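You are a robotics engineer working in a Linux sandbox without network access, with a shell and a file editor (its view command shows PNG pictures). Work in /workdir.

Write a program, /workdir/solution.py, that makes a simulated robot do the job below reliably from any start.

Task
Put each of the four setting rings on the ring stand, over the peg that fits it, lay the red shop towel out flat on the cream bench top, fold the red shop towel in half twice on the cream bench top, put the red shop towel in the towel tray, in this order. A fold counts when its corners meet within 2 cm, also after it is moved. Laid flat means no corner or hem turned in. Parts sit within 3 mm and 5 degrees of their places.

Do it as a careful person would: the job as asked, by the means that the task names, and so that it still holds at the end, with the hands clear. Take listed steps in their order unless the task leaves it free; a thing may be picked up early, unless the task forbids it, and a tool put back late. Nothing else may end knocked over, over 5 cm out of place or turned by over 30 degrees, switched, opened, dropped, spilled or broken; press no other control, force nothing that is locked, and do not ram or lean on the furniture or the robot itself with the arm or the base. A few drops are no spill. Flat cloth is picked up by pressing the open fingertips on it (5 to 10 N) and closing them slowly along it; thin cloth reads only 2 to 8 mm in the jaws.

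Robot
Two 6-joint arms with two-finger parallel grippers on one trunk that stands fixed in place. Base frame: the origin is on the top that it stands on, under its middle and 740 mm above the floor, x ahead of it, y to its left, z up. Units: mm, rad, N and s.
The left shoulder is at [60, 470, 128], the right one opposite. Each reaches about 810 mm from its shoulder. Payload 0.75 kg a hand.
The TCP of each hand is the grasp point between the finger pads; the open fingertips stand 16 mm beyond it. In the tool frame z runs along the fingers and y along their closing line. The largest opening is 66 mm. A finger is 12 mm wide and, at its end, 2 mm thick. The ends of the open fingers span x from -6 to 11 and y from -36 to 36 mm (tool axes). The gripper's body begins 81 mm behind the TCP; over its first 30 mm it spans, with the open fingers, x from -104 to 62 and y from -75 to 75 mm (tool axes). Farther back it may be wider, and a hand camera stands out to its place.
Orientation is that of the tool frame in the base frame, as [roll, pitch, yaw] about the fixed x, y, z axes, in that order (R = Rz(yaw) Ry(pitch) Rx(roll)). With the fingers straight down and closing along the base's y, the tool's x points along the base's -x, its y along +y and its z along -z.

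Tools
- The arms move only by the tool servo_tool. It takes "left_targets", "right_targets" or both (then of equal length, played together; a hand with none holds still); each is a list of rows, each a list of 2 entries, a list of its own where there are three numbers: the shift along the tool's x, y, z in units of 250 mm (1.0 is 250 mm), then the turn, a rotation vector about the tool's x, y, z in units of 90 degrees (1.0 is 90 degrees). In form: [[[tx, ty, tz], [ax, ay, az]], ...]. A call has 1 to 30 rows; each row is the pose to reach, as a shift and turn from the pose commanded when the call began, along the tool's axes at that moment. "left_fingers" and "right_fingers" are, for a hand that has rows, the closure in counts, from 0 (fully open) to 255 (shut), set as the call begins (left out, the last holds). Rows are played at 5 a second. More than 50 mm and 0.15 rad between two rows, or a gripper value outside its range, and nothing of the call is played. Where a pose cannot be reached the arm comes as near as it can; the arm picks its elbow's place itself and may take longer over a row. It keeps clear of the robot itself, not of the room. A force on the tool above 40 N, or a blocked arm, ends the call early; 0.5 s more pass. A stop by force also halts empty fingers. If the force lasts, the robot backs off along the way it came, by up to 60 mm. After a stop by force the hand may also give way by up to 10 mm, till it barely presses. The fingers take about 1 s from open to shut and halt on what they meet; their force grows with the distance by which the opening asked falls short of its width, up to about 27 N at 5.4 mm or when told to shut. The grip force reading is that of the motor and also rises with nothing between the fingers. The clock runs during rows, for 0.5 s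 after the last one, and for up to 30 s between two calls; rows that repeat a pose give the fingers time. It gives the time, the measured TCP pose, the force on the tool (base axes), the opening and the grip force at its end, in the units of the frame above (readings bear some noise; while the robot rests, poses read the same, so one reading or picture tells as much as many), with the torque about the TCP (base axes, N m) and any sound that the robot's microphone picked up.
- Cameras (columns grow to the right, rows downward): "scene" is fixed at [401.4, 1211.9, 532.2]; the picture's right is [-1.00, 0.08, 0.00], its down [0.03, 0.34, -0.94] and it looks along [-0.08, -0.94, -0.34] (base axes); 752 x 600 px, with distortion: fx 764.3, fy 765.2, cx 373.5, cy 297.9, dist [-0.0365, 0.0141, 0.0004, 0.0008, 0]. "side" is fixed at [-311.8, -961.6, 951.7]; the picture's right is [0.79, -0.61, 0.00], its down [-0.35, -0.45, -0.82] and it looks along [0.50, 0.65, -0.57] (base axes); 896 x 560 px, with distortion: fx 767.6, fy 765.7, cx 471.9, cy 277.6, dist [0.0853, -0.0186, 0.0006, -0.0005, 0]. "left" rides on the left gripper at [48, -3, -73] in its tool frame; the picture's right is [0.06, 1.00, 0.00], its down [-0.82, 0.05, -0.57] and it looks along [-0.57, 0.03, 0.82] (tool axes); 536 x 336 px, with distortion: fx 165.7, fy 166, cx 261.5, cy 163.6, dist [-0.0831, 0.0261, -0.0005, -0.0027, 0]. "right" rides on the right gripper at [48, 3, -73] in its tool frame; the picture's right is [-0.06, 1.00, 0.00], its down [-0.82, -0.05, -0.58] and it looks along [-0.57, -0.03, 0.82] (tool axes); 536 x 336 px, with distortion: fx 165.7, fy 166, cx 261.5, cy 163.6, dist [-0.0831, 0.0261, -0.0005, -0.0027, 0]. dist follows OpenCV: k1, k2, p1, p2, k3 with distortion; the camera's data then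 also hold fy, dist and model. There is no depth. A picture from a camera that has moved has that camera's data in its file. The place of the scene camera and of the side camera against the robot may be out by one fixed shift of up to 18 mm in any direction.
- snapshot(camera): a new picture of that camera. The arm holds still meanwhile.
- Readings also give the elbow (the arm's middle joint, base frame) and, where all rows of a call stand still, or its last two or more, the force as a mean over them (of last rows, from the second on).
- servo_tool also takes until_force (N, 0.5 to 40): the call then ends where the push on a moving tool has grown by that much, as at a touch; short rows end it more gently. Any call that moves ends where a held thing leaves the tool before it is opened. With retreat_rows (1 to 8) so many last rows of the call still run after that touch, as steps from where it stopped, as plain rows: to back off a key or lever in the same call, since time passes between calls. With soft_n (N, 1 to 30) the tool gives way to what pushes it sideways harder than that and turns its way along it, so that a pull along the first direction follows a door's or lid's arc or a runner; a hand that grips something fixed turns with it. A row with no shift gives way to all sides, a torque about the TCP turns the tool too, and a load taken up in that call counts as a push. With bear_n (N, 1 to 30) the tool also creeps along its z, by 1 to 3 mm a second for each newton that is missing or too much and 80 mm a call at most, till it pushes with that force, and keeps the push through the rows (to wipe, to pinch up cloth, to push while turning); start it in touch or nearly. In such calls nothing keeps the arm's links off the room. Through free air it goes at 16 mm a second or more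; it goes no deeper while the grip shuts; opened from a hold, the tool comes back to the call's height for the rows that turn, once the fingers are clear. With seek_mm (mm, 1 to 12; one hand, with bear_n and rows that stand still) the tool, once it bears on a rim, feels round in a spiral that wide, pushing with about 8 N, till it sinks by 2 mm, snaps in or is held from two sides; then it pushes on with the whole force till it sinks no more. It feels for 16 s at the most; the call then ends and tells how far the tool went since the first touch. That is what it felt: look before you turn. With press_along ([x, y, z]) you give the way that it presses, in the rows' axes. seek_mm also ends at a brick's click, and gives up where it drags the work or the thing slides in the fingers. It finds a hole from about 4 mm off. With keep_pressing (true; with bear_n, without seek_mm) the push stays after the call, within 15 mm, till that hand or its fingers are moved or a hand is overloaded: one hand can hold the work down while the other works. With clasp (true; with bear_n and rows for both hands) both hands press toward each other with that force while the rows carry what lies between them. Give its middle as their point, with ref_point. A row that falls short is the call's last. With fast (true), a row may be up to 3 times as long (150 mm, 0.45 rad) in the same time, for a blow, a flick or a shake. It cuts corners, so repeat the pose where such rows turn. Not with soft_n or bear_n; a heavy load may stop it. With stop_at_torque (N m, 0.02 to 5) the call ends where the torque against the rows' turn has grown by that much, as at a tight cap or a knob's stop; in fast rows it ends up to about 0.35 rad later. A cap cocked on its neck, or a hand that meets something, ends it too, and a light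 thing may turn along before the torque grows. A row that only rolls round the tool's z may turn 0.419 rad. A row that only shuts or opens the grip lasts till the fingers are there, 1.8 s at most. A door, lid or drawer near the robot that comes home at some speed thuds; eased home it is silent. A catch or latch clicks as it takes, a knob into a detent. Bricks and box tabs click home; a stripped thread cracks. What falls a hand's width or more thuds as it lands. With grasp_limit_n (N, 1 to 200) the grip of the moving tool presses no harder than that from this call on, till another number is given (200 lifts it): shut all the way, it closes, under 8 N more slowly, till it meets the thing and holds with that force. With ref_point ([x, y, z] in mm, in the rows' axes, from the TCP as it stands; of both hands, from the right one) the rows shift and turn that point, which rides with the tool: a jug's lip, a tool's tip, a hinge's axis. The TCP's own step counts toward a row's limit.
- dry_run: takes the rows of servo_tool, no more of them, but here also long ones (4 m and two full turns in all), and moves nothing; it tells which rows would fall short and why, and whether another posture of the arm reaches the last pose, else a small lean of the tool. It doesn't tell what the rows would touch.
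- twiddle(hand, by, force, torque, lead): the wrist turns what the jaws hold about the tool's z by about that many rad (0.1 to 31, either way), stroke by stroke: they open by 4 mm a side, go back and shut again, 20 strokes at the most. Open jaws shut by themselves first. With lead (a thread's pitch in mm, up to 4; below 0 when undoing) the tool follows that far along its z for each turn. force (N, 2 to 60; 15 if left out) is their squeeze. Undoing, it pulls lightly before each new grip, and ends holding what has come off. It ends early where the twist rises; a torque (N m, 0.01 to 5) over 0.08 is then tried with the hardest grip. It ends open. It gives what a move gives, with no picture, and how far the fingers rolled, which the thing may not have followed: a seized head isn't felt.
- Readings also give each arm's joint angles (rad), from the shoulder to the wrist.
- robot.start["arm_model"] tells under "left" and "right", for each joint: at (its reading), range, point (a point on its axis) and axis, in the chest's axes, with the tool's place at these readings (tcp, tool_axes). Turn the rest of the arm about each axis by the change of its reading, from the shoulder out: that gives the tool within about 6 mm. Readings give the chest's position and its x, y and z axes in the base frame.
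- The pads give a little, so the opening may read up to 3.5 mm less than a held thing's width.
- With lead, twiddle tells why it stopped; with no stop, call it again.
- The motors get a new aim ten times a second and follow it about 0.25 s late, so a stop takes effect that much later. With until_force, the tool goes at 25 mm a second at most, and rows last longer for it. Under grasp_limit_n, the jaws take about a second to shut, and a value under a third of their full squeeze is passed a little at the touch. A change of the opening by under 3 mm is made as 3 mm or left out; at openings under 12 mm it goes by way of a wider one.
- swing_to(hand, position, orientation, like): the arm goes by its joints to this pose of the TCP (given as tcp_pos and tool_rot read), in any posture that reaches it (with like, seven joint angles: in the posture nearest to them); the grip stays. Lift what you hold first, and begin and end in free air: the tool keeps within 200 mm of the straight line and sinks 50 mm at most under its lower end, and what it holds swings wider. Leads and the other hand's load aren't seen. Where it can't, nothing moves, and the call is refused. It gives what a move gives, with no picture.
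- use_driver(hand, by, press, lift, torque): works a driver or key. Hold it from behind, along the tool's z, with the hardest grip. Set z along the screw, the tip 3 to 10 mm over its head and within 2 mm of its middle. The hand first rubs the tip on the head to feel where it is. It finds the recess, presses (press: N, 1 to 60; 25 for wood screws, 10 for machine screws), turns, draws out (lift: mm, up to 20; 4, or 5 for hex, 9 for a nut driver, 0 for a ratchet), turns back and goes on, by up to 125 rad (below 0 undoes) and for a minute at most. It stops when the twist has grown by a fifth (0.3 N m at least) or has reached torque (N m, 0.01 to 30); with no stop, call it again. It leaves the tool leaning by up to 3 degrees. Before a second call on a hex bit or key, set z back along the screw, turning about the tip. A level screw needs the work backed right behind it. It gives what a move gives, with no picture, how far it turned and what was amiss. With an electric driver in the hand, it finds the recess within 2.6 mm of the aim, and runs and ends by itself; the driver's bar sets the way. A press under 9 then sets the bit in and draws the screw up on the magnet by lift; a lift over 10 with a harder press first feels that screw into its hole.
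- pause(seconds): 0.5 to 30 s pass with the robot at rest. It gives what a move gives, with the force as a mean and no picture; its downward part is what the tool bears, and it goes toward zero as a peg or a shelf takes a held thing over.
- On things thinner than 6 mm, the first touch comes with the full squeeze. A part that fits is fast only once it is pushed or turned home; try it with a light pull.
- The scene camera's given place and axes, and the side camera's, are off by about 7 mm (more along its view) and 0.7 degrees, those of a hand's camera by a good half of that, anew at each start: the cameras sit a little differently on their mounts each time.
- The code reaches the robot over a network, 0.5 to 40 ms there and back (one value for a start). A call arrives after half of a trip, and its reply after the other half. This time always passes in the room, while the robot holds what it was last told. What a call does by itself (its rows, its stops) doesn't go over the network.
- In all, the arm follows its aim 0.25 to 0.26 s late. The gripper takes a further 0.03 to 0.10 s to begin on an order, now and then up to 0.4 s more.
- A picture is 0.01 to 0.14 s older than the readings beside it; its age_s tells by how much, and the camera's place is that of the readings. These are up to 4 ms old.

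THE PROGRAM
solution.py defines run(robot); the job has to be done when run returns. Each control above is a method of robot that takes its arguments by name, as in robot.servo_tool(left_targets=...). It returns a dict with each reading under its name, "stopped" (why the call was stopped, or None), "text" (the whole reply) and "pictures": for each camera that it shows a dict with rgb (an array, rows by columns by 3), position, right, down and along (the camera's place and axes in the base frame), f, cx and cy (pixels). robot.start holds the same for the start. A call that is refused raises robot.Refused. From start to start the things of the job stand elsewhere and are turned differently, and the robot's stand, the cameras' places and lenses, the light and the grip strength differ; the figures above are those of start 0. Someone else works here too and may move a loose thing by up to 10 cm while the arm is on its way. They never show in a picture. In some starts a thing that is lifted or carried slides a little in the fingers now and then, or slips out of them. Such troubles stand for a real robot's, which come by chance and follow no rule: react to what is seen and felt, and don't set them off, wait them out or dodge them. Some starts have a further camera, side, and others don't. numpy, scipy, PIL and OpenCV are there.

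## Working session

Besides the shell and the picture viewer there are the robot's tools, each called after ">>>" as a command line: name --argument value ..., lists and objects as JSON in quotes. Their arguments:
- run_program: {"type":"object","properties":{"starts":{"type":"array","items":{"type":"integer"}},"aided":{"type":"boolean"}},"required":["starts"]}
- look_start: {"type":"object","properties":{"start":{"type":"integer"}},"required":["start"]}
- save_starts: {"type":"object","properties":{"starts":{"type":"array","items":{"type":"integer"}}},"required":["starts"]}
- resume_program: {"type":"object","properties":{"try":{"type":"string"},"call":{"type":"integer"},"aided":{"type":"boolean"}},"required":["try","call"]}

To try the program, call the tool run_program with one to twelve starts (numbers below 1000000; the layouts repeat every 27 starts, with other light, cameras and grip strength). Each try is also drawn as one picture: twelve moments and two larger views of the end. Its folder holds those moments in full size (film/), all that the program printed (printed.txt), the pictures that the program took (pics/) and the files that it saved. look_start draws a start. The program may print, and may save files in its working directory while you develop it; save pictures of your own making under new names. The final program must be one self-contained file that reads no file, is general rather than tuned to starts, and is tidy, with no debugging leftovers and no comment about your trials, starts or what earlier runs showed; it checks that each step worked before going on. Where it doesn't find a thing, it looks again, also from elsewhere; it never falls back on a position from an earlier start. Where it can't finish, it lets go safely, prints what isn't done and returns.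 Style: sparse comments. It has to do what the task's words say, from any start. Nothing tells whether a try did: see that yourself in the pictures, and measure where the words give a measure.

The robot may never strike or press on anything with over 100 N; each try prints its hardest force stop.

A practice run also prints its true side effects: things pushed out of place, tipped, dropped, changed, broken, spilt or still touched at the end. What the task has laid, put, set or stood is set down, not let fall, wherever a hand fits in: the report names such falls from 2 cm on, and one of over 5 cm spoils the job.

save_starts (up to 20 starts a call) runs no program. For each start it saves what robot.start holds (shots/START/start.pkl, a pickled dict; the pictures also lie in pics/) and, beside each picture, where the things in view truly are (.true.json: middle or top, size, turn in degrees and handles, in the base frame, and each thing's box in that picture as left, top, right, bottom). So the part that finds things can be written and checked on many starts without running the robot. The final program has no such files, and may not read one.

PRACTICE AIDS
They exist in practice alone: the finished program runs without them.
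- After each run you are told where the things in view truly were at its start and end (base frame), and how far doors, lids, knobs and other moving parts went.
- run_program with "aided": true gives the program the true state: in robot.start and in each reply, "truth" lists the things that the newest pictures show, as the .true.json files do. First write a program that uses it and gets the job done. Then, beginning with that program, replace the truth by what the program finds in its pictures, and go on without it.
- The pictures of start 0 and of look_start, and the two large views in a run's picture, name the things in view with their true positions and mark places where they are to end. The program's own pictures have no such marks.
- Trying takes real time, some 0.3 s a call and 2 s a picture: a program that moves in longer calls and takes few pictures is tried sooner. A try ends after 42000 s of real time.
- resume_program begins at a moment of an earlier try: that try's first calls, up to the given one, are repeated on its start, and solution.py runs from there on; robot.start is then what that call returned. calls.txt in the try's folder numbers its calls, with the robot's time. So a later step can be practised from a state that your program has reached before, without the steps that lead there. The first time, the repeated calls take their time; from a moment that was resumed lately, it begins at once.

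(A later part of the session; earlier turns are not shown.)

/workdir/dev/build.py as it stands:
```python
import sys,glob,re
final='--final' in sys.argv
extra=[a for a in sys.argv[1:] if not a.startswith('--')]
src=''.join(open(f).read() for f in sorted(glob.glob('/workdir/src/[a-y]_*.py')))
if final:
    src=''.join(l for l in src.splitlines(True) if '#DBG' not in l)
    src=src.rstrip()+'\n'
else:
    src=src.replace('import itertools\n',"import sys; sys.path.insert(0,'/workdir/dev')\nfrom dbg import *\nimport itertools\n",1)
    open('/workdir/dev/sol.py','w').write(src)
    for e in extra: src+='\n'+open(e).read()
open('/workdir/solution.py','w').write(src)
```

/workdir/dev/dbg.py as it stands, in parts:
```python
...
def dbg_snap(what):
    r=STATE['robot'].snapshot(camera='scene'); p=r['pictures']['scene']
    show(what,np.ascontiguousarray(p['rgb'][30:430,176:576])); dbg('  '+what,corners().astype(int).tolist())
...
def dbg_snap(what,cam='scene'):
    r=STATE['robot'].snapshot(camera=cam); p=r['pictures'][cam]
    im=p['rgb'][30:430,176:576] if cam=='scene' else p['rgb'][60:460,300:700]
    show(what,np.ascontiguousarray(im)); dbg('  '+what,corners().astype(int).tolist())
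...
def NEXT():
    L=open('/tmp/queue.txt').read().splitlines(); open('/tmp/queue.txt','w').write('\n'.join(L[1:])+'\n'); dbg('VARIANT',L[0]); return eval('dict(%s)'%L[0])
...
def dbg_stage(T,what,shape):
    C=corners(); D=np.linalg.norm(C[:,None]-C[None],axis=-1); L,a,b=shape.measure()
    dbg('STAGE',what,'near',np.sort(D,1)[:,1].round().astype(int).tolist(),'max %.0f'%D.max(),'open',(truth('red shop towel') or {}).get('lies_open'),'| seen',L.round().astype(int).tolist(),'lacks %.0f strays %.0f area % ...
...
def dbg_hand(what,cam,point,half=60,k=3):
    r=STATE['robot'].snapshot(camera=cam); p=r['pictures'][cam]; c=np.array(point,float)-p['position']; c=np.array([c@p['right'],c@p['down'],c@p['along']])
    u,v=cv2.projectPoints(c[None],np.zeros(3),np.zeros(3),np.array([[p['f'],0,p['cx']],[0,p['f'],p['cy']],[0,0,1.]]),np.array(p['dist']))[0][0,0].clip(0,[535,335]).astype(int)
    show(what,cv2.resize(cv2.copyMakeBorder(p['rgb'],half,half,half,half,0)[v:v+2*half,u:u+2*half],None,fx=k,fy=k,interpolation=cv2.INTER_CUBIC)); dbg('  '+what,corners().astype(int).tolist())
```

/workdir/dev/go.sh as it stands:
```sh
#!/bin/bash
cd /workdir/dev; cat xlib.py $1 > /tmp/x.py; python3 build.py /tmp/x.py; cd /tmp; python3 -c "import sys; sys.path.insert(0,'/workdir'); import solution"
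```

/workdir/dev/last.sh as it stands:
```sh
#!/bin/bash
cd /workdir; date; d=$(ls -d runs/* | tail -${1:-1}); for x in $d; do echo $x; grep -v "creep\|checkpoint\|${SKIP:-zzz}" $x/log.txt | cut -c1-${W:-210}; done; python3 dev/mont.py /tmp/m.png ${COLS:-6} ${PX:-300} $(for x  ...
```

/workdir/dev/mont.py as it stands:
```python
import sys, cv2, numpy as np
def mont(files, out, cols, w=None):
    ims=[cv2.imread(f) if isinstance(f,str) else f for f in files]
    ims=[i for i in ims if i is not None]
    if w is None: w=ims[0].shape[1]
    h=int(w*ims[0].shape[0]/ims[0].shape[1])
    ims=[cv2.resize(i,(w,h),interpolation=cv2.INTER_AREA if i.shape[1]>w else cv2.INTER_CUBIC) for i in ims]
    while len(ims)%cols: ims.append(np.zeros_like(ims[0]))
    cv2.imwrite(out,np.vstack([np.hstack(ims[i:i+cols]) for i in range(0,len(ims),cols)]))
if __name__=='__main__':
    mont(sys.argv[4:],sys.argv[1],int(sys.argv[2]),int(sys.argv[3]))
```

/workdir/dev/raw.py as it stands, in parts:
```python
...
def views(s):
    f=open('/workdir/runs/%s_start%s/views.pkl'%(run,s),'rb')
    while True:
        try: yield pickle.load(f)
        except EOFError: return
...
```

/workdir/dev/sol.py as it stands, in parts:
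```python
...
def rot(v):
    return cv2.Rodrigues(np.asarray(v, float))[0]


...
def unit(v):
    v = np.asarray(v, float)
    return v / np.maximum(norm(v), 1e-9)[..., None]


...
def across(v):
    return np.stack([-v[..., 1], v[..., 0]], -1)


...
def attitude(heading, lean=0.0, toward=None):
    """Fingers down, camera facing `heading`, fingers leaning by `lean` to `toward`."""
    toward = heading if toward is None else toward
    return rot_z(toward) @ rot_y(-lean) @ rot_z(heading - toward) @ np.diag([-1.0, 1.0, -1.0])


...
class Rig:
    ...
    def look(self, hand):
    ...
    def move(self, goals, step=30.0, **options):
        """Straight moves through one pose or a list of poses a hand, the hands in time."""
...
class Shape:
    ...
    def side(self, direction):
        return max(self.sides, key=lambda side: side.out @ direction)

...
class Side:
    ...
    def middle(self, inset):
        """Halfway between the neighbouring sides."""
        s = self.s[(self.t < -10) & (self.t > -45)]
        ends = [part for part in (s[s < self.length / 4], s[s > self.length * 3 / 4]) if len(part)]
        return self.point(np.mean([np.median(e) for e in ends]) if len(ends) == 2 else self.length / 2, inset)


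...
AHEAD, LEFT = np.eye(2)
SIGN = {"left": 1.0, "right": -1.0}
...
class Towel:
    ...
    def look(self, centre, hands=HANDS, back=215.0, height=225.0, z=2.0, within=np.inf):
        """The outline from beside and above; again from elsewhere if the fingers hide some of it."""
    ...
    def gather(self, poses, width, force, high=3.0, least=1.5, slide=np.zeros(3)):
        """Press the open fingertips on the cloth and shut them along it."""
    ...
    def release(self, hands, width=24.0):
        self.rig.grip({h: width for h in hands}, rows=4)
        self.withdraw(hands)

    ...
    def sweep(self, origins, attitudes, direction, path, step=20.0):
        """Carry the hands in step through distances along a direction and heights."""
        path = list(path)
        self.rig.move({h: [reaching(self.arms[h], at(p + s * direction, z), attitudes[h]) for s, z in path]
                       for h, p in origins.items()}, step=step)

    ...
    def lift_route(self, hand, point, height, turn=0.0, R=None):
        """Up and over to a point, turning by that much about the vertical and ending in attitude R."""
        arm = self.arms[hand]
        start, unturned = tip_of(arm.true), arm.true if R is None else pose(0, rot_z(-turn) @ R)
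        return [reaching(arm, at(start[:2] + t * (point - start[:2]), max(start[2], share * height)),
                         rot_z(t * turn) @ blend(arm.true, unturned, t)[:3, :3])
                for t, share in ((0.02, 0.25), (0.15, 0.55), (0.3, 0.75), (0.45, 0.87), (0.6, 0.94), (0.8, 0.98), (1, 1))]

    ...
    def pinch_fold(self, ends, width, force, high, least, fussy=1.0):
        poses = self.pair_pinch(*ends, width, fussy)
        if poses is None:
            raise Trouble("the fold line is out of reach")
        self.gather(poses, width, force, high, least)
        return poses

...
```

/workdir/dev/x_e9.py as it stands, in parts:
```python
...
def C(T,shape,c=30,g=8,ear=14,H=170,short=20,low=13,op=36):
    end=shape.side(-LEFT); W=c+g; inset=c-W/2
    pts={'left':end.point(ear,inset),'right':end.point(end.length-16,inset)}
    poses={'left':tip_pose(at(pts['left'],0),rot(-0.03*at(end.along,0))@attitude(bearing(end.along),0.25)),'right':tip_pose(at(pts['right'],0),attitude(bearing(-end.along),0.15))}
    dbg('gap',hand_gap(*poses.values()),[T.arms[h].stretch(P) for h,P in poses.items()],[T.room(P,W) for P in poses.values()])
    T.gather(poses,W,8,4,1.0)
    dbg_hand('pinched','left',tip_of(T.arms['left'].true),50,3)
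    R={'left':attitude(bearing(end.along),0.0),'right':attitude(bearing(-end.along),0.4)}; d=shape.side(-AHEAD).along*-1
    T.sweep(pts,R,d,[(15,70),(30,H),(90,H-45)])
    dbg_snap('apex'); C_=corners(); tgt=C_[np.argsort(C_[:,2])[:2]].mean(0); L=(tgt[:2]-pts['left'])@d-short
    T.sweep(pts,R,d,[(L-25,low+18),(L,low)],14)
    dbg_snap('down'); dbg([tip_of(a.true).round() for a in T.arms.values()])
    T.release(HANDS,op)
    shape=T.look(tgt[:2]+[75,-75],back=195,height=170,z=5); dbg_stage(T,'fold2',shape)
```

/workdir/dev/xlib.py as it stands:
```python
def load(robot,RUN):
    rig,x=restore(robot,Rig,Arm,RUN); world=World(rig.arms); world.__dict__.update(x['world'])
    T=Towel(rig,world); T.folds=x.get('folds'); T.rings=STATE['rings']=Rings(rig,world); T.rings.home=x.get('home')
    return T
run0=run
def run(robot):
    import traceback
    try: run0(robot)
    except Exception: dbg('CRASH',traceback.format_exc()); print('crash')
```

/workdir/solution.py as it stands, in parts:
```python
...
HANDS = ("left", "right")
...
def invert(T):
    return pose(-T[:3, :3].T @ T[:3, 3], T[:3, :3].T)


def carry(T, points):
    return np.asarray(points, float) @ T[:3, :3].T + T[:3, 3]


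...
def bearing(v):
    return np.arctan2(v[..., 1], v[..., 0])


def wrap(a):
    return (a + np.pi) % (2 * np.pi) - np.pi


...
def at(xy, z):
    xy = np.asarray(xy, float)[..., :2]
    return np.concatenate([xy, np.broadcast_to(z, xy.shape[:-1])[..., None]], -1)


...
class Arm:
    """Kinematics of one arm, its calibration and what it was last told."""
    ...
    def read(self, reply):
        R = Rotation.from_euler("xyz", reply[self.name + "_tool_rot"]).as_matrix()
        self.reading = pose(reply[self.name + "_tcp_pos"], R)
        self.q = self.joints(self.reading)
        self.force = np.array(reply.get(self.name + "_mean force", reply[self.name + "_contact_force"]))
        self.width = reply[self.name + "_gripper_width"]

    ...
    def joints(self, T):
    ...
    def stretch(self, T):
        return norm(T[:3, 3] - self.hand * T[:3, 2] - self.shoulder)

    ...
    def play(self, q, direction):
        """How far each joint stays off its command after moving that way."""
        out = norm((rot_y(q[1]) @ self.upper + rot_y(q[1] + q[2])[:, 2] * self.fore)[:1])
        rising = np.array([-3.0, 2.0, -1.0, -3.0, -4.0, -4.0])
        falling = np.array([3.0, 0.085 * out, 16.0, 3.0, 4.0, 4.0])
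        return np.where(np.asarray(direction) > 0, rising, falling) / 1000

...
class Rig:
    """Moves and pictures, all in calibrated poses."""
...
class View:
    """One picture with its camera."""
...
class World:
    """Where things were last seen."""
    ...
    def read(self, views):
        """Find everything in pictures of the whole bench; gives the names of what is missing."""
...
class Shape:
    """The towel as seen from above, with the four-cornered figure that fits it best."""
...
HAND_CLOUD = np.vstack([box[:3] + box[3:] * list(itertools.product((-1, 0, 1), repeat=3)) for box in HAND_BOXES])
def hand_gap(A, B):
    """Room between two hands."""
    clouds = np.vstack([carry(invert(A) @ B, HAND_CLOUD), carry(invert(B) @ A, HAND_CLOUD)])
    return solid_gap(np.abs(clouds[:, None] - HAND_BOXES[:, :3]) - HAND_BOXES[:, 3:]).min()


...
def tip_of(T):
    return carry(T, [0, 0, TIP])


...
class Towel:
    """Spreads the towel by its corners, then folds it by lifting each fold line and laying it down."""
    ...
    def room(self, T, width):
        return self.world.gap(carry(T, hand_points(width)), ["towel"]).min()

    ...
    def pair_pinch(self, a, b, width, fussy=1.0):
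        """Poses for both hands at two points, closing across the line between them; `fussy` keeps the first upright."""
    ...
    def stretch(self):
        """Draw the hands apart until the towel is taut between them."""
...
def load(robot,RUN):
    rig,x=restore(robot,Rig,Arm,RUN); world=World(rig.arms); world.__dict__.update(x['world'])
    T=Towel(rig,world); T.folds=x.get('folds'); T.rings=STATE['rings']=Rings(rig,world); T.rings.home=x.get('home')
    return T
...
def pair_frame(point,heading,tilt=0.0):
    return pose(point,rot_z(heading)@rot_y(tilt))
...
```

```bash
cd /workdir && SKIP="hover\|KEEP\|shape\|pressed" COLS=5 PX=260 dev/last.sh 2
```

```text
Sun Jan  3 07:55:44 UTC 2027
runs/061_start7
[0 0s] VARIANT f='A'
[389 672s]   shut left at [370.  31.] err [ 0.1 -0.5  2.9] closing -0.5 lean 0.30 F 12.67 w 3.40
[389 672s]   shut right at [242.  35.] err [0.4 1.5 2.9] closing -1.5 lean 0.00 F 11.75 w 4.20
[391 674s] stretch [[594, 567, 535, 499, 478, 488], [557, 551, 569, 583, 573, 579]] [np.True_, False]
[391 674s] CRASH Traceback (most recent call last):
  File "solution.py", line 1988, in run
    try: run0(robot)
         ~~~~^^^^^^^
  File "solution.py", line 1991, in run0
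                                                                                                ~~~~~~~~~~~~~~~~~~~~~^^^^^^^^^^^^^
  File "solution.py", line 2004, in A
    go([pair_frame(at(mid[:2]+s*(start-mid[:2]),z),h0+t*turn,s*tilt) for t,s,z in ((0,0,60),(0.25,0,110),(0.5,0.1,150),(0.75,0.3,170),(1,0.6,172),(1,1,172))],25)
    ~~^^^^^^^^^^^^^^^^^^^^^^^^^^^^^^^^^^^^^^^^^^^^^^^^^^^^^^^^^^^^^^^^^^^^^^^^^^^^^^^^^^^^^^^^^^^^^^^^^^^^^^^^^^^^^^^^^^^^^^^^^^^^^^^^^^^^^^^^^^^^^^^^^^^^^^^^^^^
  File "solution.py", line 2003, in go
    T.rig.move(R,step=step)
    ~~~~~~~~~~^^^^^^^^^^^^^
  File "solution.py", line 318, in move
    self.follow(paths, **options)
    ~~~~~~~~~~~^^^^^^^^^^^^^^^^^^
  File "solution.py", line 290, in follow
    raise Refusal("the wrist can't follow that way")
<run_path>.Refusal: the wrist can't follow that way

runs/062_start7
[0 0s] VARIANT f='C'
[384 656s] gap -16.86 [np.float64(595.5865955809973), np.float64(491.82732592638314)] [np.float64(55.681643722824745), np.float64(58.73738544002054)]
[386 662s] STRAYED left [-17.  41. -33.   2.  37.  91.] q [ 1.32  0.97  0.59 -0.22  1.58  1.48] F [-2.2 13.6  2.3]
[386 662s] STRAYED right [ -35.    5.    1.  -26.   12. -113.] q [ 0.8   0.52  1.39  0.14  1.32 -2.4 ] F [  5.  -21.    2.3]
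[387 664s] STRAYED left [-15. -53.  62.   4.  42. 100.] q [ 1.32  0.99  0.61 -0.21  1.54  1.49] F [ 2.8 -7.6  0.5]
[387 664s] STRAYED right [ -37.  -18.  -25.  -28.   81. -119.] q [ 0.8   0.55  1.42  0.14  1.29 -2.41] F [ 1.9  1.1 -1.2]
[387 664s] CRASH Traceback (most recent call last):
  File "solution.py", line 1988, in run
    try: run0(robot)
         ~~~~^^^^^^^
  File "solution.py", line 1991, in run0
                                                                                                ~~~~~~~~~~~~~~~~~~~~~^^^^^^^^^^^^^
  File "solution.py", line 2015, in C
    T.gather(poses,W,8,4,1.0)
    ~~~~~~~~^^^^^^^^^^^^^^^^^
  File "solution.py", line 1587, in gather
    rig.move({h: shifted(T, (high + 1) * UP) for h, T in poses.items()}, step=6, rest=2)
    ~~~~~~~~^^^^^^^^^^^^^^^^^^^^^^^^^^^^^^^^^^^^^^^^^^^^^^^^^^^^^^^^^^^^^^^^^^^^^^^^^^^^
  File "solution.py", line 318, in move
    self.follow(paths, **options)
    ~~~~~~~~~~~^^^^^^^^^^^^^^^^^^
  File "solution.py", line 296, in follow
    self.send(self.within_row_limits(commands), **options)
    ~~~~~~~~~^^^^^^^^^^^^^^^^^^^^^^^^^^^^^^^^^^^^^^^^^^^^^
  File "solution.py", line 278, in send
    raise Trouble(self.stopped)
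<run_path>.Trouble: stopped in row 4 (right hand): the arm was blocked (hand on the other arm); the commanded pose is now the measured one
```

View /tmp/m.png

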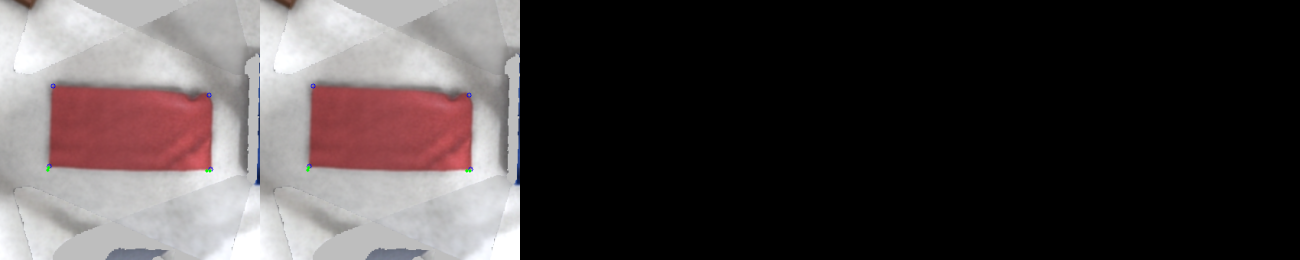

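```bash
cd /workdir && cat > dev/k1.py <<'E'
import sys,pickle; sys.path.insert(0,'/workdir')
from solution import *
d=pickle.load(open('/workdir/runs/051_start7/ck_381.pkl','rb'))
rig=Rig.__new__(Rig); rig.arms={}
for h,x in d['arms'].items(): a=Arm.__new__(Arm); a.__dict__.update(x); rig.arms[h]=a
world=World(rig.arms); world.__dict__.update(d['extra']['world']); T=Towel(rig,world); arms=rig.arms
E
cat > /tmp/k.py <<'E'
exec(open('/workdir/dev/k1.py').read())
print(arms['right'].limits.T)
poses=T.pair_pinch(np.array([242.,35]),np.array([370.,31]),50,5.0)
for h,P in poses.items(): print(h,bearing(-P[:2,0]),P[:3,2],arms[h].joints(P))
print(hand_gap(*poses.values()))
a,b=tip_of(poses['left']),tip_of(poses['right']); mid=(a+b)/2; h0=bearing(a-b)+np.pi/2
back=invert(pair_frame(mid,h0)); rel={h:back@P for h,P in poses.items()}
turn=wrap(np.pi-h0); start=np.array([560,35.]); tilt=.9
for f in [pair_frame(at(mid[:2]+s*(start-mid[:2]),z),h0+t*turn,s*tilt) for t,s,z in ((0,0,60),(0.25,0,110),(0.5,0.1,150),(0.75,0.3,170),(1,0.6,172),(1,1,172))]+[pair_frame(at([330,35],24),np.pi,tilt)]:
    print([arms[h].joints(f@rel[h]) for h in HANDS],(f@rel['right'])[:3,2])
E
cd /tmp && python3 k.py
```

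```text
[[-3.05 -1.82  0.03 -3.05 -1.83 -3.05]
 [ 3.05  1.22  3.11  3.05  2.2   3.05]]
left -0.031239833430268392 [-0.3   0.01 -0.96] [0.87 0.97 0.74 0.22 1.63 0.83]
right 3.110352820159525 [ 0.  0. -1.] [ 1.22  0.76  1.11  0.    1.27 -1.89]
26.858086184186647
[array([0.87, 0.95, 0.59, 0.23, 1.81, 0.87]), array([ 1.22,  0.71,  1.01,  0.  ,  1.43, -1.89])] [ 0.  0. -1.]
[array([0.82, 0.68, 0.92, 0.28, 1.66, 1.2 ]), array([ 1.2 ,  0.59,  1.05,  0.  ,  1.51, -2.31])] [ 0.  0. -1.]
[array([0.76, 0.45, 1.17, 0.31, 1.44, 1.49]), array([ 1.15,  0.6 ,  0.89, -0.08,  1.68, -2.77])] [ 0.06 -0.06 -1.  ]
[array([0.75, 0.28, 1.4 , 0.21, 1.12, 1.82]), array([ 1.09,  0.66,  0.74, -0.27,  1.71,  3.02])] [ 0.25 -0.1  -0.96]
[array([ 0.81,  0.24,  1.52, -0.21,  0.8 ,  2.4 ]), array([ 0.99,  0.64,  0.85, -0.46,  1.36,  2.59])] [ 0.51 -0.   -0.86]
[array([ 0.74,  0.39,  1.46, -0.66,  0.48,  2.63]), array([ 0.93,  0.77,  0.79, -0.78,  1.09,  2.69])] [ 0.78 -0.   -0.62]
[array([ 1.23,  0.32,  2.2 , -1.7 ,  0.66, -2.15]), array([ 1.35,  0.59,  1.65, -1.11,  1.02, -2.69])] [ 0.78 -0.   -0.62]
```

```bash
cd /workdir && python3 - <<'E'
import cv2,glob,numpy as np
ims=[]
for f in glob.glob('runs/054*/*hang5.png')+sorted(glob.glob('runs/051*/*hang5.png')):
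    im=cv2.imread(f); red=(im[...,2].astype(int)>im[...,1]*1.6+5); ys,xs=np.where(red); cx,cy=int(np.median(xs)),int(np.median(ys))
    im=cv2.copyMakeBorder(im,130,130,130,130,0)[cy+10:cy+230,cx+30:cx+230]; im=cv2.resize(np.clip(im*1.8,0,255).astype(np.uint8),None,fx=1.5,fy=1.5,interpolation=cv2.INTER_CUBIC)
    cv2.putText(im,f.split('/')[1],(3,14),0,0.5,(0,255,255)); ims.append(im)
cv2.imwrite('/tmp/m.png',np.vstack([np.hstack(ims[:5]),np.hstack(ims[5:10])]))
E
```

```text
(no output)
```

View /tmp/m.png

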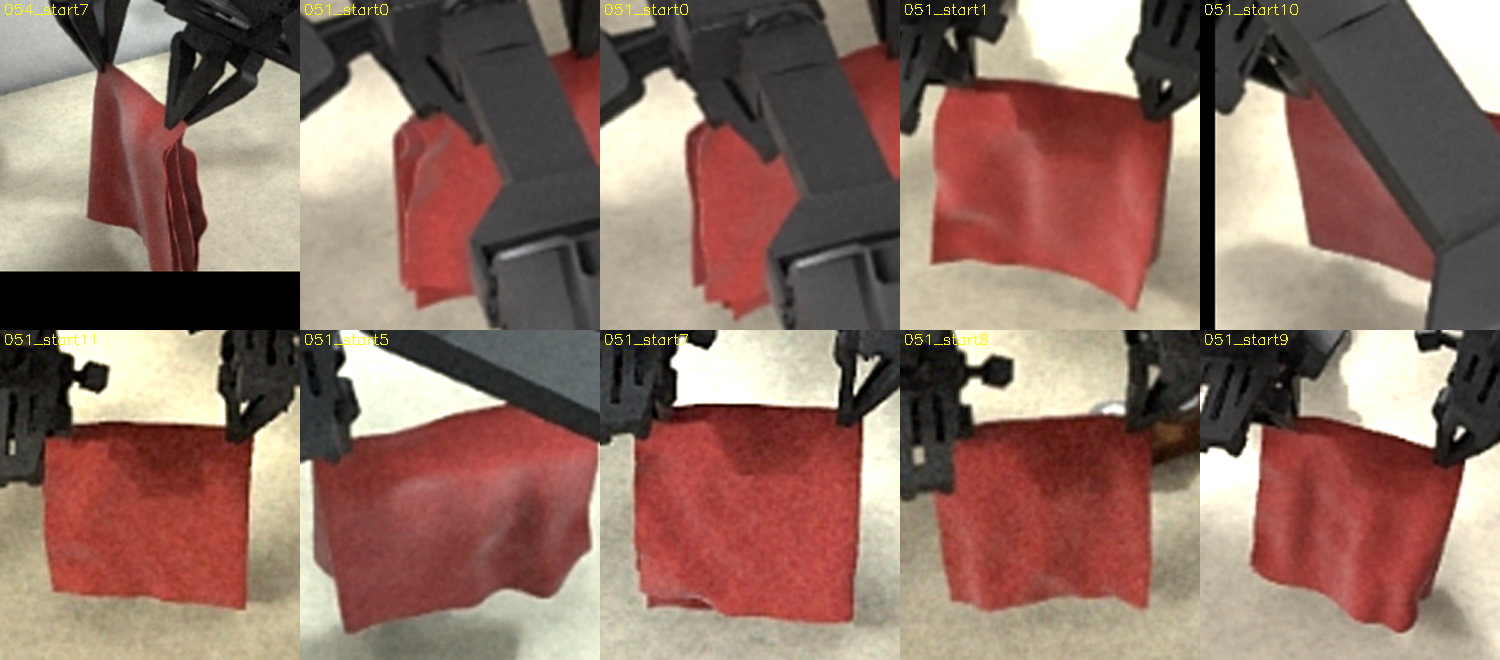

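```bash
cd /workdir && python3 - <<'E'
s=open('dev/x_e9.py').read()
s=s.replace("rot(-0.03*at(end.along,0))@attitude(bearing(end.along),0.25))","rot(tilt*at(end.along,0))@attitude(bearing(-end.along),0.0))").replace("attitude(bearing(-end.along),0.15))}","attitude(bearing(end.along),-0.28))}")
s=s.replace("R={'left':attitude(bearing(end.along),0.0),'right':attitude(bearing(-end.along),0.4)}","R={h:P[:3,:3] for h,P in poses.items()}").replace("op=36):","op=36,tilt=0.0):")
s=s.replace("    T.gather(poses,W,8,4,1.0)","    assert hand_gap(*poses.values())>8\n    T.gather(poses,W,8,4,1.0)").replace("end.length-16","end.length-11")
open('dev/x_e9.py','w').write(s)
E
dev/go.sh x_e9.py; cat > /tmp/queue.txt <<'E'
f='C'
E
```

```text
(no output)
```

>>> resume_program --try "051_start7" --call 381 --aided true

```text
start 7: the program ran to its end; ended at 687 s after 21 calls; force stops 0; side effects: none; picture: runs/063_start7/film.png
truly, at the start (base frame, mm): ring stand middle [527.0, 318.0, 21.0], turned 86.0 degrees; tiny setting ring middle [417.0, 4.0, 8.0], turned 16.0 degrees; small setting ring middle [631.0, -111.0, 8.0], turned 122.0 degrees; middle setting ring middle [618.0, -465.0, 8.0], turned -24.0 degrees; large setting ring middle [552.0, -157.0, 8.0], turned 102.0 degrees; red shop towel middle [273.0, 329.0, 19.0], its own corners [[255.0, 321.0, 1.0], [223.0, 259.0, 10.0], [207.0, 273.0, 7.0], [371.0, 427.0, 4.0]], 22% lying open; cream bench top top [335.0, 30.0, 0.0], turned -90.0 degrees; towel tray top [320.0, -320.0, 4.0], turned -90.0 degrees; towel tray middle [320.0, -320.0, 15.0], turned -90.0 degrees
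truly, at the end (base frame, mm): ring stand middle [615.0, 327.0, 21.0], turned 62.0 degrees; tiny setting ring middle [571.0, 246.0, 28.0], turned -19.0 degrees; small setting ring middle [596.0, 291.0, 28.0], turned 99.0 degrees; middle setting ring middle [623.0, 343.0, 28.0], turned 59.0 degrees; large setting ring middle [653.0, 401.0, 28.0], turned 104.0 degrees; red shop towel middle [306.0, 29.0, 7.0], its own corners [[200.0, 91.0, 3.0], [230.0, 98.0, 23.0], [408.0, -45.0, 2.0], [203.0, 89.0, 1.0]], 31% lying open; cream bench top top [335.0, 30.0, 0.0], turned -90.0 degrees; towel tray top [320.0, -320.0, 4.0], turned -90.0 degrees; towel tray middle [320.0, -320.0, 15.0], turned -90.0 degrees
```

```bash
cd /workdir && SKIP="hover\|KEEP\|shape\|pressed" COLS=5 PX=280 dev/last.sh 1
```

```text
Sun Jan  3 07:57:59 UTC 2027
runs/063_start7
[0 0s] VARIANT f='C'
[384 656s] gap 17.40 [np.float64(614.8863433237572), np.float64(514.9754697604166)] [np.float64(58.12963970327337), np.float64(59.20367830601615)]
[389 670s]   shut left at [ 239. -112.] err [-2.7  6.4  2.3] closing -6.5 lean 0.00 F 9.96 w 2.30
[389 670s]   shut right at [ 360. -112.] err [0.  2.  3.4] closing 2.0 lean 0.28 F 11.06 w 2.20
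[392 672s]   pinched [[222, 176, 3], [224, -99, 2], [236, -139, 1], [226, 176, 1]]
[394 675s]   apex [[202, 96, 3], [227, -18, 119], [383, -53, 9], [206, 95, 1]]
[396 678s]   down [[198, 88, 3], [229, 78, 11], [419, -25, 1], [202, 86, 1]]
[396 678s] [array([244.,  77.,  12.]), array([363.,  76.,  12.])]
[402 687s] STAGE fold2 near [4, 36, 229, 4] max 249 open 0.31 | seen [160, 168, 179, 198] lacks 25 strays 308 area 0.312 | [[200, 91, 3], [230, 98, 23], [408, -45, 2], [203, 89, 1]]
```

View /tmp/m.png

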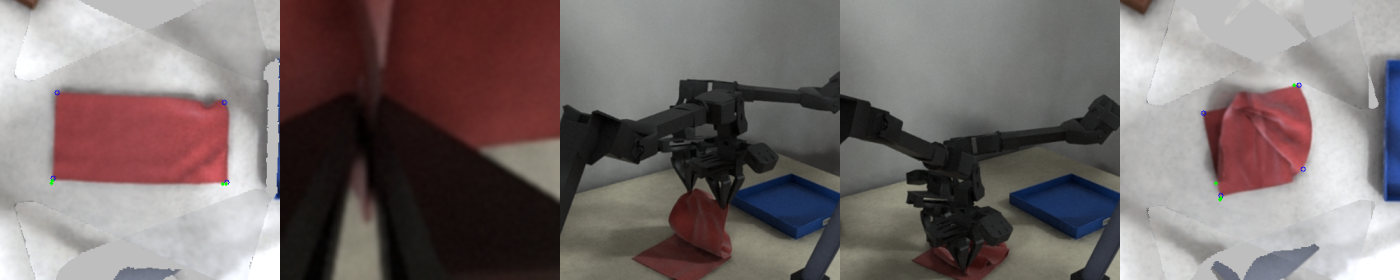

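```bash
cd /workdir && cat > dev/x_e10.py <<'E'
def run0(robot):
    V=NEXT(); T=load(robot,V.pop('ck','051_start7/ck_381')); shape=T.look(np.array([305.,35])); dbg_stage(T,'step1',shape); go(T,shape,**V)
def go(T,shape,W=50,F=10,back=185,tilt=0.85,low=22,path=((0,152),(50,125),(120,70),(170,38)),travel=205,bias=0,pull=0,inset=18):
    ends = shape.side(-AHEAD).middle(inset)+bias*LEFT, shape.side(AHEAD).middle(12)+bias*LEFT
    poses = T.pinch_fold(ends, W, F, 4, 1.5, 5.0)
    attitudes = {h: P[:3, :3] for h, P in poses.items()}
    line = unit(tip_of(poses["left"]) - tip_of(poses["right"]))[:2]
    direction = -across(line) * np.sign(line[0])
    attitudes['right']=rot(tilt*at(line,0))@attitudes['right']
    starts = {h: tip_of(P)[:2] - back * direction+SIGN[h]*pull/2*line for h, P in poses.items()}
    T.rig.move({h: T.lift_route(h, starts[h], 170,0.0,attitudes[h]) for h in HANDS}, step=25)
    dbg_snap('hang5')
    T.sweep(starts, attitudes, direction, [*path,(travel,low)]); dbg_hand('down','right',tip_of(T.arms['right'].true),100,2); dbg([tip_of(a.true).round() for a in T.arms.values()])
    T.release(HANDS)
    shape=T.look(shape.centre +(travel-back-70) * direction,back=195,height=170,z=5); dbg_stage(T,'fold2',shape)
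E
dev/go.sh x_e10.py; cat > /tmp/queue.txt <<'E'
tilt=0.85
tilt=0.85,W=64,F=12,pull=4,inset=12
E
```

```text
(no output)
```

>>> resume_program --try "051_start7" --call 381 --aided true

```text
start 7: the program ran to its end; ended at 678 s after 12 calls; force stops 0; side effects: shop towel is still touched; picture: runs/064_start7/film.png
truly, at the start (base frame, mm): ring stand middle [527.0, 318.0, 21.0], turned 86.0 degrees; tiny setting ring middle [417.0, 4.0, 8.0], turned 16.0 degrees; small setting ring middle [631.0, -111.0, 8.0], turned 122.0 degrees; middle setting ring middle [618.0, -465.0, 8.0], turned -24.0 degrees; large setting ring middle [552.0, -157.0, 8.0], turned 102.0 degrees; red shop towel middle [273.0, 329.0, 19.0], its own corners [[255.0, 321.0, 1.0], [223.0, 259.0, 10.0], [207.0, 273.0, 7.0], [371.0, 427.0, 4.0]], 22% lying open; cream bench top top [335.0, 30.0, 0.0], turned -90.0 degrees; towel tray top [320.0, -320.0, 4.0], turned -90.0 degrees; towel tray middle [320.0, -320.0, 15.0], turned -90.0 degrees
truly, at the end (base frame, mm): ring stand middle [615.0, 327.0, 21.0], turned 62.0 degrees; tiny setting ring middle [571.0, 246.0, 28.0], turned -19.0 degrees; small setting ring middle [596.0, 291.0, 28.0], turned 99.0 degrees; middle setting ring middle [623.0, 343.0, 28.0], turned 59.0 degrees; large setting ring middle [653.0, 401.0, 28.0], turned 104.0 degrees; red shop towel middle [300.0, 226.0, 99.0], its own corners [[222.0, 243.0, 33.0], [235.0, 225.0, 25.0], [234.0, 228.0, 19.0], [226.0, 236.0, 26.0]], 7% lying open; cream bench top top [335.0, 30.0, 0.0], turned -90.0 degrees; towel tray top [320.0, -320.0, 4.0], turned -90.0 degrees
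crash
```

>>> resume_program --try "051_start7" --call 381 --aided true

```text
start 7: the program ran to its end; ended at 675 s after 12 calls; force stops 0; side effects: shop towel is still touched; picture: runs/065_start7/film.png
truly, at the start (base frame, mm): ring stand middle [527.0, 318.0, 21.0], turned 86.0 degrees; tiny setting ring middle [417.0, 4.0, 8.0], turned 16.0 degrees; small setting ring middle [631.0, -111.0, 8.0], turned 122.0 degrees; middle setting ring middle [618.0, -465.0, 8.0], turned -24.0 degrees; large setting ring middle [552.0, -157.0, 8.0], turned 102.0 degrees; red shop towel middle [273.0, 329.0, 19.0], its own corners [[255.0, 321.0, 1.0], [223.0, 259.0, 10.0], [207.0, 273.0, 7.0], [371.0, 427.0, 4.0]], 22% lying open; cream bench top top [335.0, 30.0, 0.0], turned -90.0 degrees; towel tray top [320.0, -320.0, 4.0], turned -90.0 degrees; towel tray middle [320.0, -320.0, 15.0], turned -90.0 degrees
truly, at the end (base frame, mm): ring stand middle [615.0, 327.0, 21.0], turned 62.0 degrees; tiny setting ring middle [571.0, 246.0, 28.0], turned -19.0 degrees; small setting ring middle [596.0, 291.0, 28.0], turned 99.0 degrees; middle setting ring middle [623.0, 343.0, 28.0], turned 59.0 degrees; large setting ring middle [653.0, 401.0, 28.0], turned 104.0 degrees; red shop towel middle [300.0, 225.0, 107.0], its own corners [[205.0, 254.0, 56.0], [238.0, 219.0, 39.0], [246.0, 218.0, 20.0], [224.0, 250.0, 32.0]], 8% lying open; cream bench top top [335.0, 30.0, 0.0], turned -90.0 degrees; towel tray top [320.0, -320.0, 4.0], turned -90.0 degrees
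crash
```

```bash
cd /workdir && SKIP="hover\|KEEP\|shape\|pressed\|step1" COLS=5 PX=260 dev/last.sh 2; python3 dev/dec.py '06[45]'
```

```text
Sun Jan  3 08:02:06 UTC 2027
runs/064_start7
[0 0s] VARIANT tilt=0.85
[389 673s]   shut left at [370.  31.] err [1.  0.2 2.9] closing 0.3 lean 0.30 F 10.93 w 3.20
[389 673s]   shut right at [242.  35.] err [0.6 1.8 3.1] closing -1.8 lean 0.00 F 12.12 w 4.20
[393 678s]   hang5 [[222, 243, 34], [235, 225, 25], [234, 229, 19], [227, 237, 26]]
[393 678s] CRASH Traceback (most recent call last):
  File "solution.py", line 1988, in run
    try: run0(robot)
         ~~~~^^^^^^^
  File "solution.py", line 1991, in run0
                                                                                                                            ~~^^^^^^^^^^^^^
  File "solution.py", line 2002, in go
    T.sweep(starts, attitudes, direction, [*path,(travel,low)]); dbg_hand('down','right',tip_of(T.arms['right'].true),100,2); dbg([tip_of(a.true).round() for a in T.arms.values()])
    ~~~~~~~^^^^^^^^^^^^^^^^^^^^^^^^^^^^^^^^^^^^^^^^^^^^^^^^^^^^
  File "solution.py", line 1640, in sweep
    self.rig.move({h: [reaching(self.arms[h], at(p + s * direction, z), attitudes[h]) for s, z in path]
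    ~~~~~~~~~~~~~^^^^^^^^^^^^^^^^^^^^^^^^^^^^^^^^^^^^^^^^^^^^^^^^^^^^^^^^^^^^^^^^^^^^^^^^^^^^^^^^^^^^^^
                   for h, p in origins.items()}, step=step)
                   ^^^^^^^^^^^^^^^^^^^^^^^^^^^^^^^^^^^^^^^^
  File "solution.py", line 318, in move
    self.follow(paths, **options)
    ~~~~~~~~~~~^^^^^^^^^^^^^^^^^^
  File "solution.py", line 290, in follow
    raise Refusal("the wrist can't follow that way")
<run_path>.Refusal: the wrist can't follow that way

runs/065_start7
[0 0s] VARIANT tilt=0.85,W=64,F=12,pull=4,inset=12
[389 670s]   shut left at [370.  31.] err [ 0.3 -0.9  2.8] closing -0.9 lean 0.20 F 14.55 w 10.70
[389 670s]   shut right at [236.  35.] err [0.9 3.2 3. ] closing -3.3 lean 0.00 F 13.13 w 3.70
[393 675s]   hang5 [[205, 255, 56], [238, 220, 39], [246, 219, 20], [224, 251, 32]]
[393 675s] CRASH Traceback (most recent call last):
  File "solution.py", line 1988, in run
    try: run0(robot)
         ~~~~^^^^^^^
  File "solution.py", line 1991, in run0
                                                                                                                            ~~^^^^^^^^^^^^^
  File "solution.py", line 2002, in go
    T.sweep(starts, attitudes, direction, [*path,(travel,low)]); dbg_hand('down','right',tip_of(T.arms['right'].true),100,2); dbg([tip_of(a.true).round() for a in T.arms.values()])
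    ~~~~~~~^^^^^^^^^^^^^^^^^^^^^^^^^^^^^^^^^^^^^^^^^^^^^^^^^^^^
  File "solution.py", line 1640, in sweep
    self.rig.move({h: [reaching(self.arms[h], at(p + s * direction, z), attitudes[h]) for s, z in path]
    ~~~~~~~~~~~~~^^^^^^^^^^^^^^^^^^^^^^^^^^^^^^^^^^^^^^^^^^^^^^^^^^^^^^^^^^^^^^^^^^^^^^^^^^^^^^^^^^^^^^
                   for h, p in origins.items()}, step=step)
                   ^^^^^^^^^^^^^^^^^^^^^^^^^^^^^^^^^^^^^^^^
  File "solution.py", line 318, in move
    self.follow(paths, **options)
    ~~~~~~~~~~~^^^^^^^^^^^^^^^^^^
  File "solution.py", line 290, in follow
    raise Refusal("the wrist can't follow that way")
<run_path>.Refusal: the wrist can't follow that way
```

View /tmp/m.png

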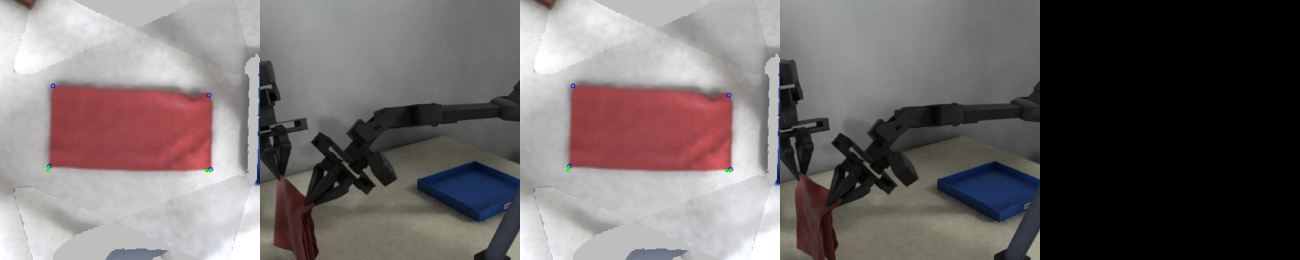

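```bash
cd /workdir && cat > dev/fake.py <<'E'
"""Kinematic dry run of the current solution.py for every line of the queue."""
import sys,os,pickle,traceback; sys.path.insert(0,'/workdir'); os.makedirs('/tmp/fake',exist_ok=True); os.chdir('/tmp/fake')
import solution as S, numpy as np, cv2
def send(s,paths,widths=None,**o):
    rows=max(map(len,paths.values()))
    for k in range(rows):
        for h,p in paths.items():
            a=s.arms[h]; a.command=p[min(k,len(p)-1)]; a.q=a.command+(a.play(a.command,1)+a.play(a.command,-1))/2
            if widths and h in widths: a.width=max(widths[h],4)
            W['stretch']=max(W['stretch'],a.stretch(a.true)); W['spin']=max(W['spin'],abs(a.q[5])); W['pitch']=min(W['pitch'],a.q[4]); W['room']=min(W['room'],TT[0].room(a.true,a.width)); W['low']=min(W['low'],S.carry(a.true,S.HAND_CLOUD[27:])[:,2].min())
        W['gap']=min(W['gap'],S.hand_gap(*[a.true for a in s.arms.values()]))
S.Rig.send=send; S.Rig.pause=lambda *a:None
S.Rig.get_in_step=lambda s,h,goal=None: goal is None or s.move({h:goal})
for n in 'dbg_snap dbg_hand dbg_stage dbg_keep dbg_pinch dbg_shape dbg'.split(): setattr(S,n,lambda *a,**k:None)
class R: start={}; Refused=Exception
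load=S.load; TT=[0]
def myload(robot,ck):
    T=TT[0]=load(robot,ck); n=int(ck.split('_')[-1]); vs=[]
    with open('/workdir/runs/'+ck.split('/')[0]+'/views.pkl','rb') as f:
        try:
            while 1: vs.append(pickle.load(f))
        except EOFError: pass
    V=[]
    for d in [d for d in vs if d['call']<=n][-2:]:
        v=S.View.__new__(S.View); v.rgb=np.ascontiguousarray(cv2.imdecode(d['png'],1)[...,::-1]); v.K,v.dist,v.T,v.bench=d['K'],d['dist'],d['T'],None; V.append(v)
    shape=S.Shape(V,T.world); T.look=lambda *a,**k:shape
    return T
S.load=myload
for line in open('/tmp/queue.txt').read().split('\n'):
    if not line.strip(): continue
    S.NEXT=lambda:eval('dict(%s)'%line); W=dict(stretch=0,spin=0,pitch=9,gap=999,room=999,low=999)
    try: S.run0(R); r='ok'
    except Exception as e: r=traceback.format_exc()[-300:]
    print(line,'->',{k:round(float(v),2) for k,v in W.items()},r)
E
cat > /tmp/queue.txt <<'E'
tilt=0.85,back=215
tilt=0.7,back=205
tilt=0.6
E
python3 dev/fake.py
```

```text
tilt=0.85,back=215 -> {'stretch': 594.73, 'spin': 2.08, 'pitch': 0.5, 'gap': 25.23, 'room': 57.48, 'low': 34.26} ^^^^^^^^^^^^^^^^^^^^^^^^^^^^
  File "/workdir/solution.py", line 318, in move
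    self.follow(paths, **options)
    ~~~~~~~~~~~^^^^^^^^^^^^^^^^^^
  File "/workdir/solution.py", line 290, in follow
    raise Refusal("the wrist can't follow that way")
solution.Refusal: the wrist can't follow that way

tilt=0.7,back=205 -> {'stretch': 594.73, 'spin': 2.69, 'pitch': 0.32, 'gap': 25.23, 'room': 57.48, 'low': 22.92} ok
tilt=0.6 -> {'stretch': 594.73, 'spin': 2.49, 'pitch': 0.4, 'gap': 25.23, 'room': 57.48, 'low': 30.18} ok
```

```bash
cd /workdir && cat > /tmp/queue.txt <<'E'
tilt=0.7,back=205,low=16
tilt=0.7,back=205,low=16,W=38,F=9
E
```

```text
(no output)
```

>>> resume_program --try "051_start7" --call 381 --aided true

```text
start 7: the program ran to its end; ended at 691 s after 20 calls; force stops 0; side effects: none; picture: runs/066_start7/film.png
truly, at the start (base frame, mm): ring stand middle [527.0, 318.0, 21.0], turned 86.0 degrees; tiny setting ring middle [417.0, 4.0, 8.0], turned 16.0 degrees; small setting ring middle [631.0, -111.0, 8.0], turned 122.0 degrees; middle setting ring middle [618.0, -465.0, 8.0], turned -24.0 degrees; large setting ring middle [552.0, -157.0, 8.0], turned 102.0 degrees; red shop towel middle [273.0, 329.0, 19.0], its own corners [[255.0, 321.0, 1.0], [223.0, 259.0, 10.0], [207.0, 273.0, 7.0], [371.0, 427.0, 4.0]], 22% lying open; cream bench top top [335.0, 30.0, 0.0], turned -90.0 degrees; towel tray top [320.0, -320.0, 4.0], turned -90.0 degrees; towel tray middle [320.0, -320.0, 15.0], turned -90.0 degrees
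truly, at the end (base frame, mm): ring stand middle [615.0, 327.0, 21.0], turned 62.0 degrees; tiny setting ring middle [571.0, 246.0, 28.0], turned -19.0 degrees; small setting ring middle [596.0, 291.0, 28.0], turned 99.0 degrees; middle setting ring middle [623.0, 343.0, 28.0], turned 59.0 degrees; large setting ring middle [653.0, 401.0, 28.0], turned 104.0 degrees; red shop towel middle [302.0, 101.0, 6.0], its own corners [[227.0, 184.0, 7.0], [238.0, 172.0, 1.0], [240.0, 181.0, 1.0], [236.0, 188.0, 4.0]], 27% lying open; cream bench top top [335.0, 30.0, 0.0], turned -90.0 degrees; towel tray top [320.0, -320.0, 4.0], turned -90.0 degrees; towel tray middle [320.0, -320.0, 15.0], turned -90.0 degrees
```

>>> resume_program --try "051_start7" --call 381 --aided true

```text
start 7: the program ran to its end; ended at 688 s after 20 calls; force stops 0; side effects: none; picture: runs/067_start7/film.png
truly, at the start (base frame, mm): ring stand middle [527.0, 318.0, 21.0], turned 86.0 degrees; tiny setting ring middle [417.0, 4.0, 8.0], turned 16.0 degrees; small setting ring middle [631.0, -111.0, 8.0], turned 122.0 degrees; middle setting ring middle [618.0, -465.0, 8.0], turned -24.0 degrees; large setting ring middle [552.0, -157.0, 8.0], turned 102.0 degrees; red shop towel middle [273.0, 329.0, 19.0], its own corners [[255.0, 321.0, 1.0], [223.0, 259.0, 10.0], [207.0, 273.0, 7.0], [371.0, 427.0, 4.0]], 22% lying open; cream bench top top [335.0, 30.0, 0.0], turned -90.0 degrees; towel tray top [320.0, -320.0, 4.0], turned -90.0 degrees; towel tray middle [320.0, -320.0, 15.0], turned -90.0 degrees
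truly, at the end (base frame, mm): ring stand middle [615.0, 327.0, 21.0], turned 62.0 degrees; tiny setting ring middle [571.0, 246.0, 28.0], turned -19.0 degrees; small setting ring middle [596.0, 291.0, 28.0], turned 99.0 degrees; middle setting ring middle [623.0, 343.0, 28.0], turned 59.0 degrees; large setting ring middle [653.0, 401.0, 28.0], turned 104.0 degrees; red shop towel middle [300.0, 101.0, 6.0], its own corners [[226.0, 185.0, 4.0], [246.0, 170.0, 1.0], [239.0, 181.0, 1.0], [232.0, 186.0, 2.0]], 27% lying open; cream bench top top [335.0, 30.0, 0.0], turned -90.0 degrees; towel tray top [320.0, -320.0, 4.0], turned -90.0 degrees; towel tray middle [320.0, -320.0, 15.0], turned -90.0 degrees
```

```bash
cd /workdir && SKIP="hover\|KEEP\|shape\|pressed\|step1" COLS=4 PX=260 dev/last.sh 2; python3 dev/dec.py '06[67]'
```

```text
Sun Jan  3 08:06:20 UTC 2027
runs/066_start7
[0 0s] VARIANT tilt=0.7,back=205,low=16
[389 672s]   shut left at [370.  31.] err [ 0.3 -0.1  2.8] closing -0.1 lean 0.30 F 11.69 w 3.20
[389 672s]   shut right at [242.  35.] err [1.6 1.6 3.1] closing -1.6 lean 0.00 F 12.21 w 4.00
[393 678s]   hang5 [[218, 265, 37], [233, 243, 27], [234, 245, 19], [226, 258, 27]]
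[395 682s]   down [[227, 184, 7], [238, 171, 1], [240, 180, 1], [236, 187, 4]]
[395 682s] [array([371.,  29.,  16.]), array([242.,  36.,  13.])]
[401 691s] STAGE fold2 near [10, 9, 9, 9] max 17 open 0.27 | seen [156, 158, 159, 166] lacks 11 strays 9 area 0.270 | [[227, 184, 7], [238, 172, 1], [240, 181, 1], [236, 188, 4]]
runs/067_start7
[0 0s] VARIANT tilt=0.7,back=205,low=16,W=38,F=9
[389 669s]   shut left at [370.  31.] err [ 0.2 -0.   2.8] closing -0.0 lean 0.30 F 12.32 w 3.30
[389 669s]   shut right at [242.  35.] err [0.  3.4 3.1] closing -3.4 lean 0.00 F 11.47 w 3.30
[393 674s]   hang5 [[218, 266, 35], [239, 245, 25], [234, 249, 19], [225, 262, 27]]
[395 678s]   down [[225, 184, 4], [245, 169, 1], [238, 180, 1], [232, 185, 2]]
[395 678s] [array([369.,  30.,  16.]), array([244.,  36.,  15.])]
[401 688s] STAGE fold2 near [6, 13, 9, 6] max 25 open 0.27 | seen [155, 156, 158, 161] lacks 6 strays 6 area 0.264 | [[226, 185, 4], [246, 170, 1], [239, 181, 1], [232, 186, 2]]
_start7 w 4.0 3.2 len [-5  1  1  2] hang [  0   8   0 -10] 27 flare [-10  -7   5  12] end [-9  0  7  2] x0 [ 5  5 -3 -8] x [ 3  5  0 -8]
_start7 w 3.3 3.3 len [-3  3 -1  0] hang [ 2  8  0 -8] 26 flare [-10  -6   6  10] end [-10   1   5   4] x0 [  7   7  -5 -10] x [ 11   3  -4 -10]
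```

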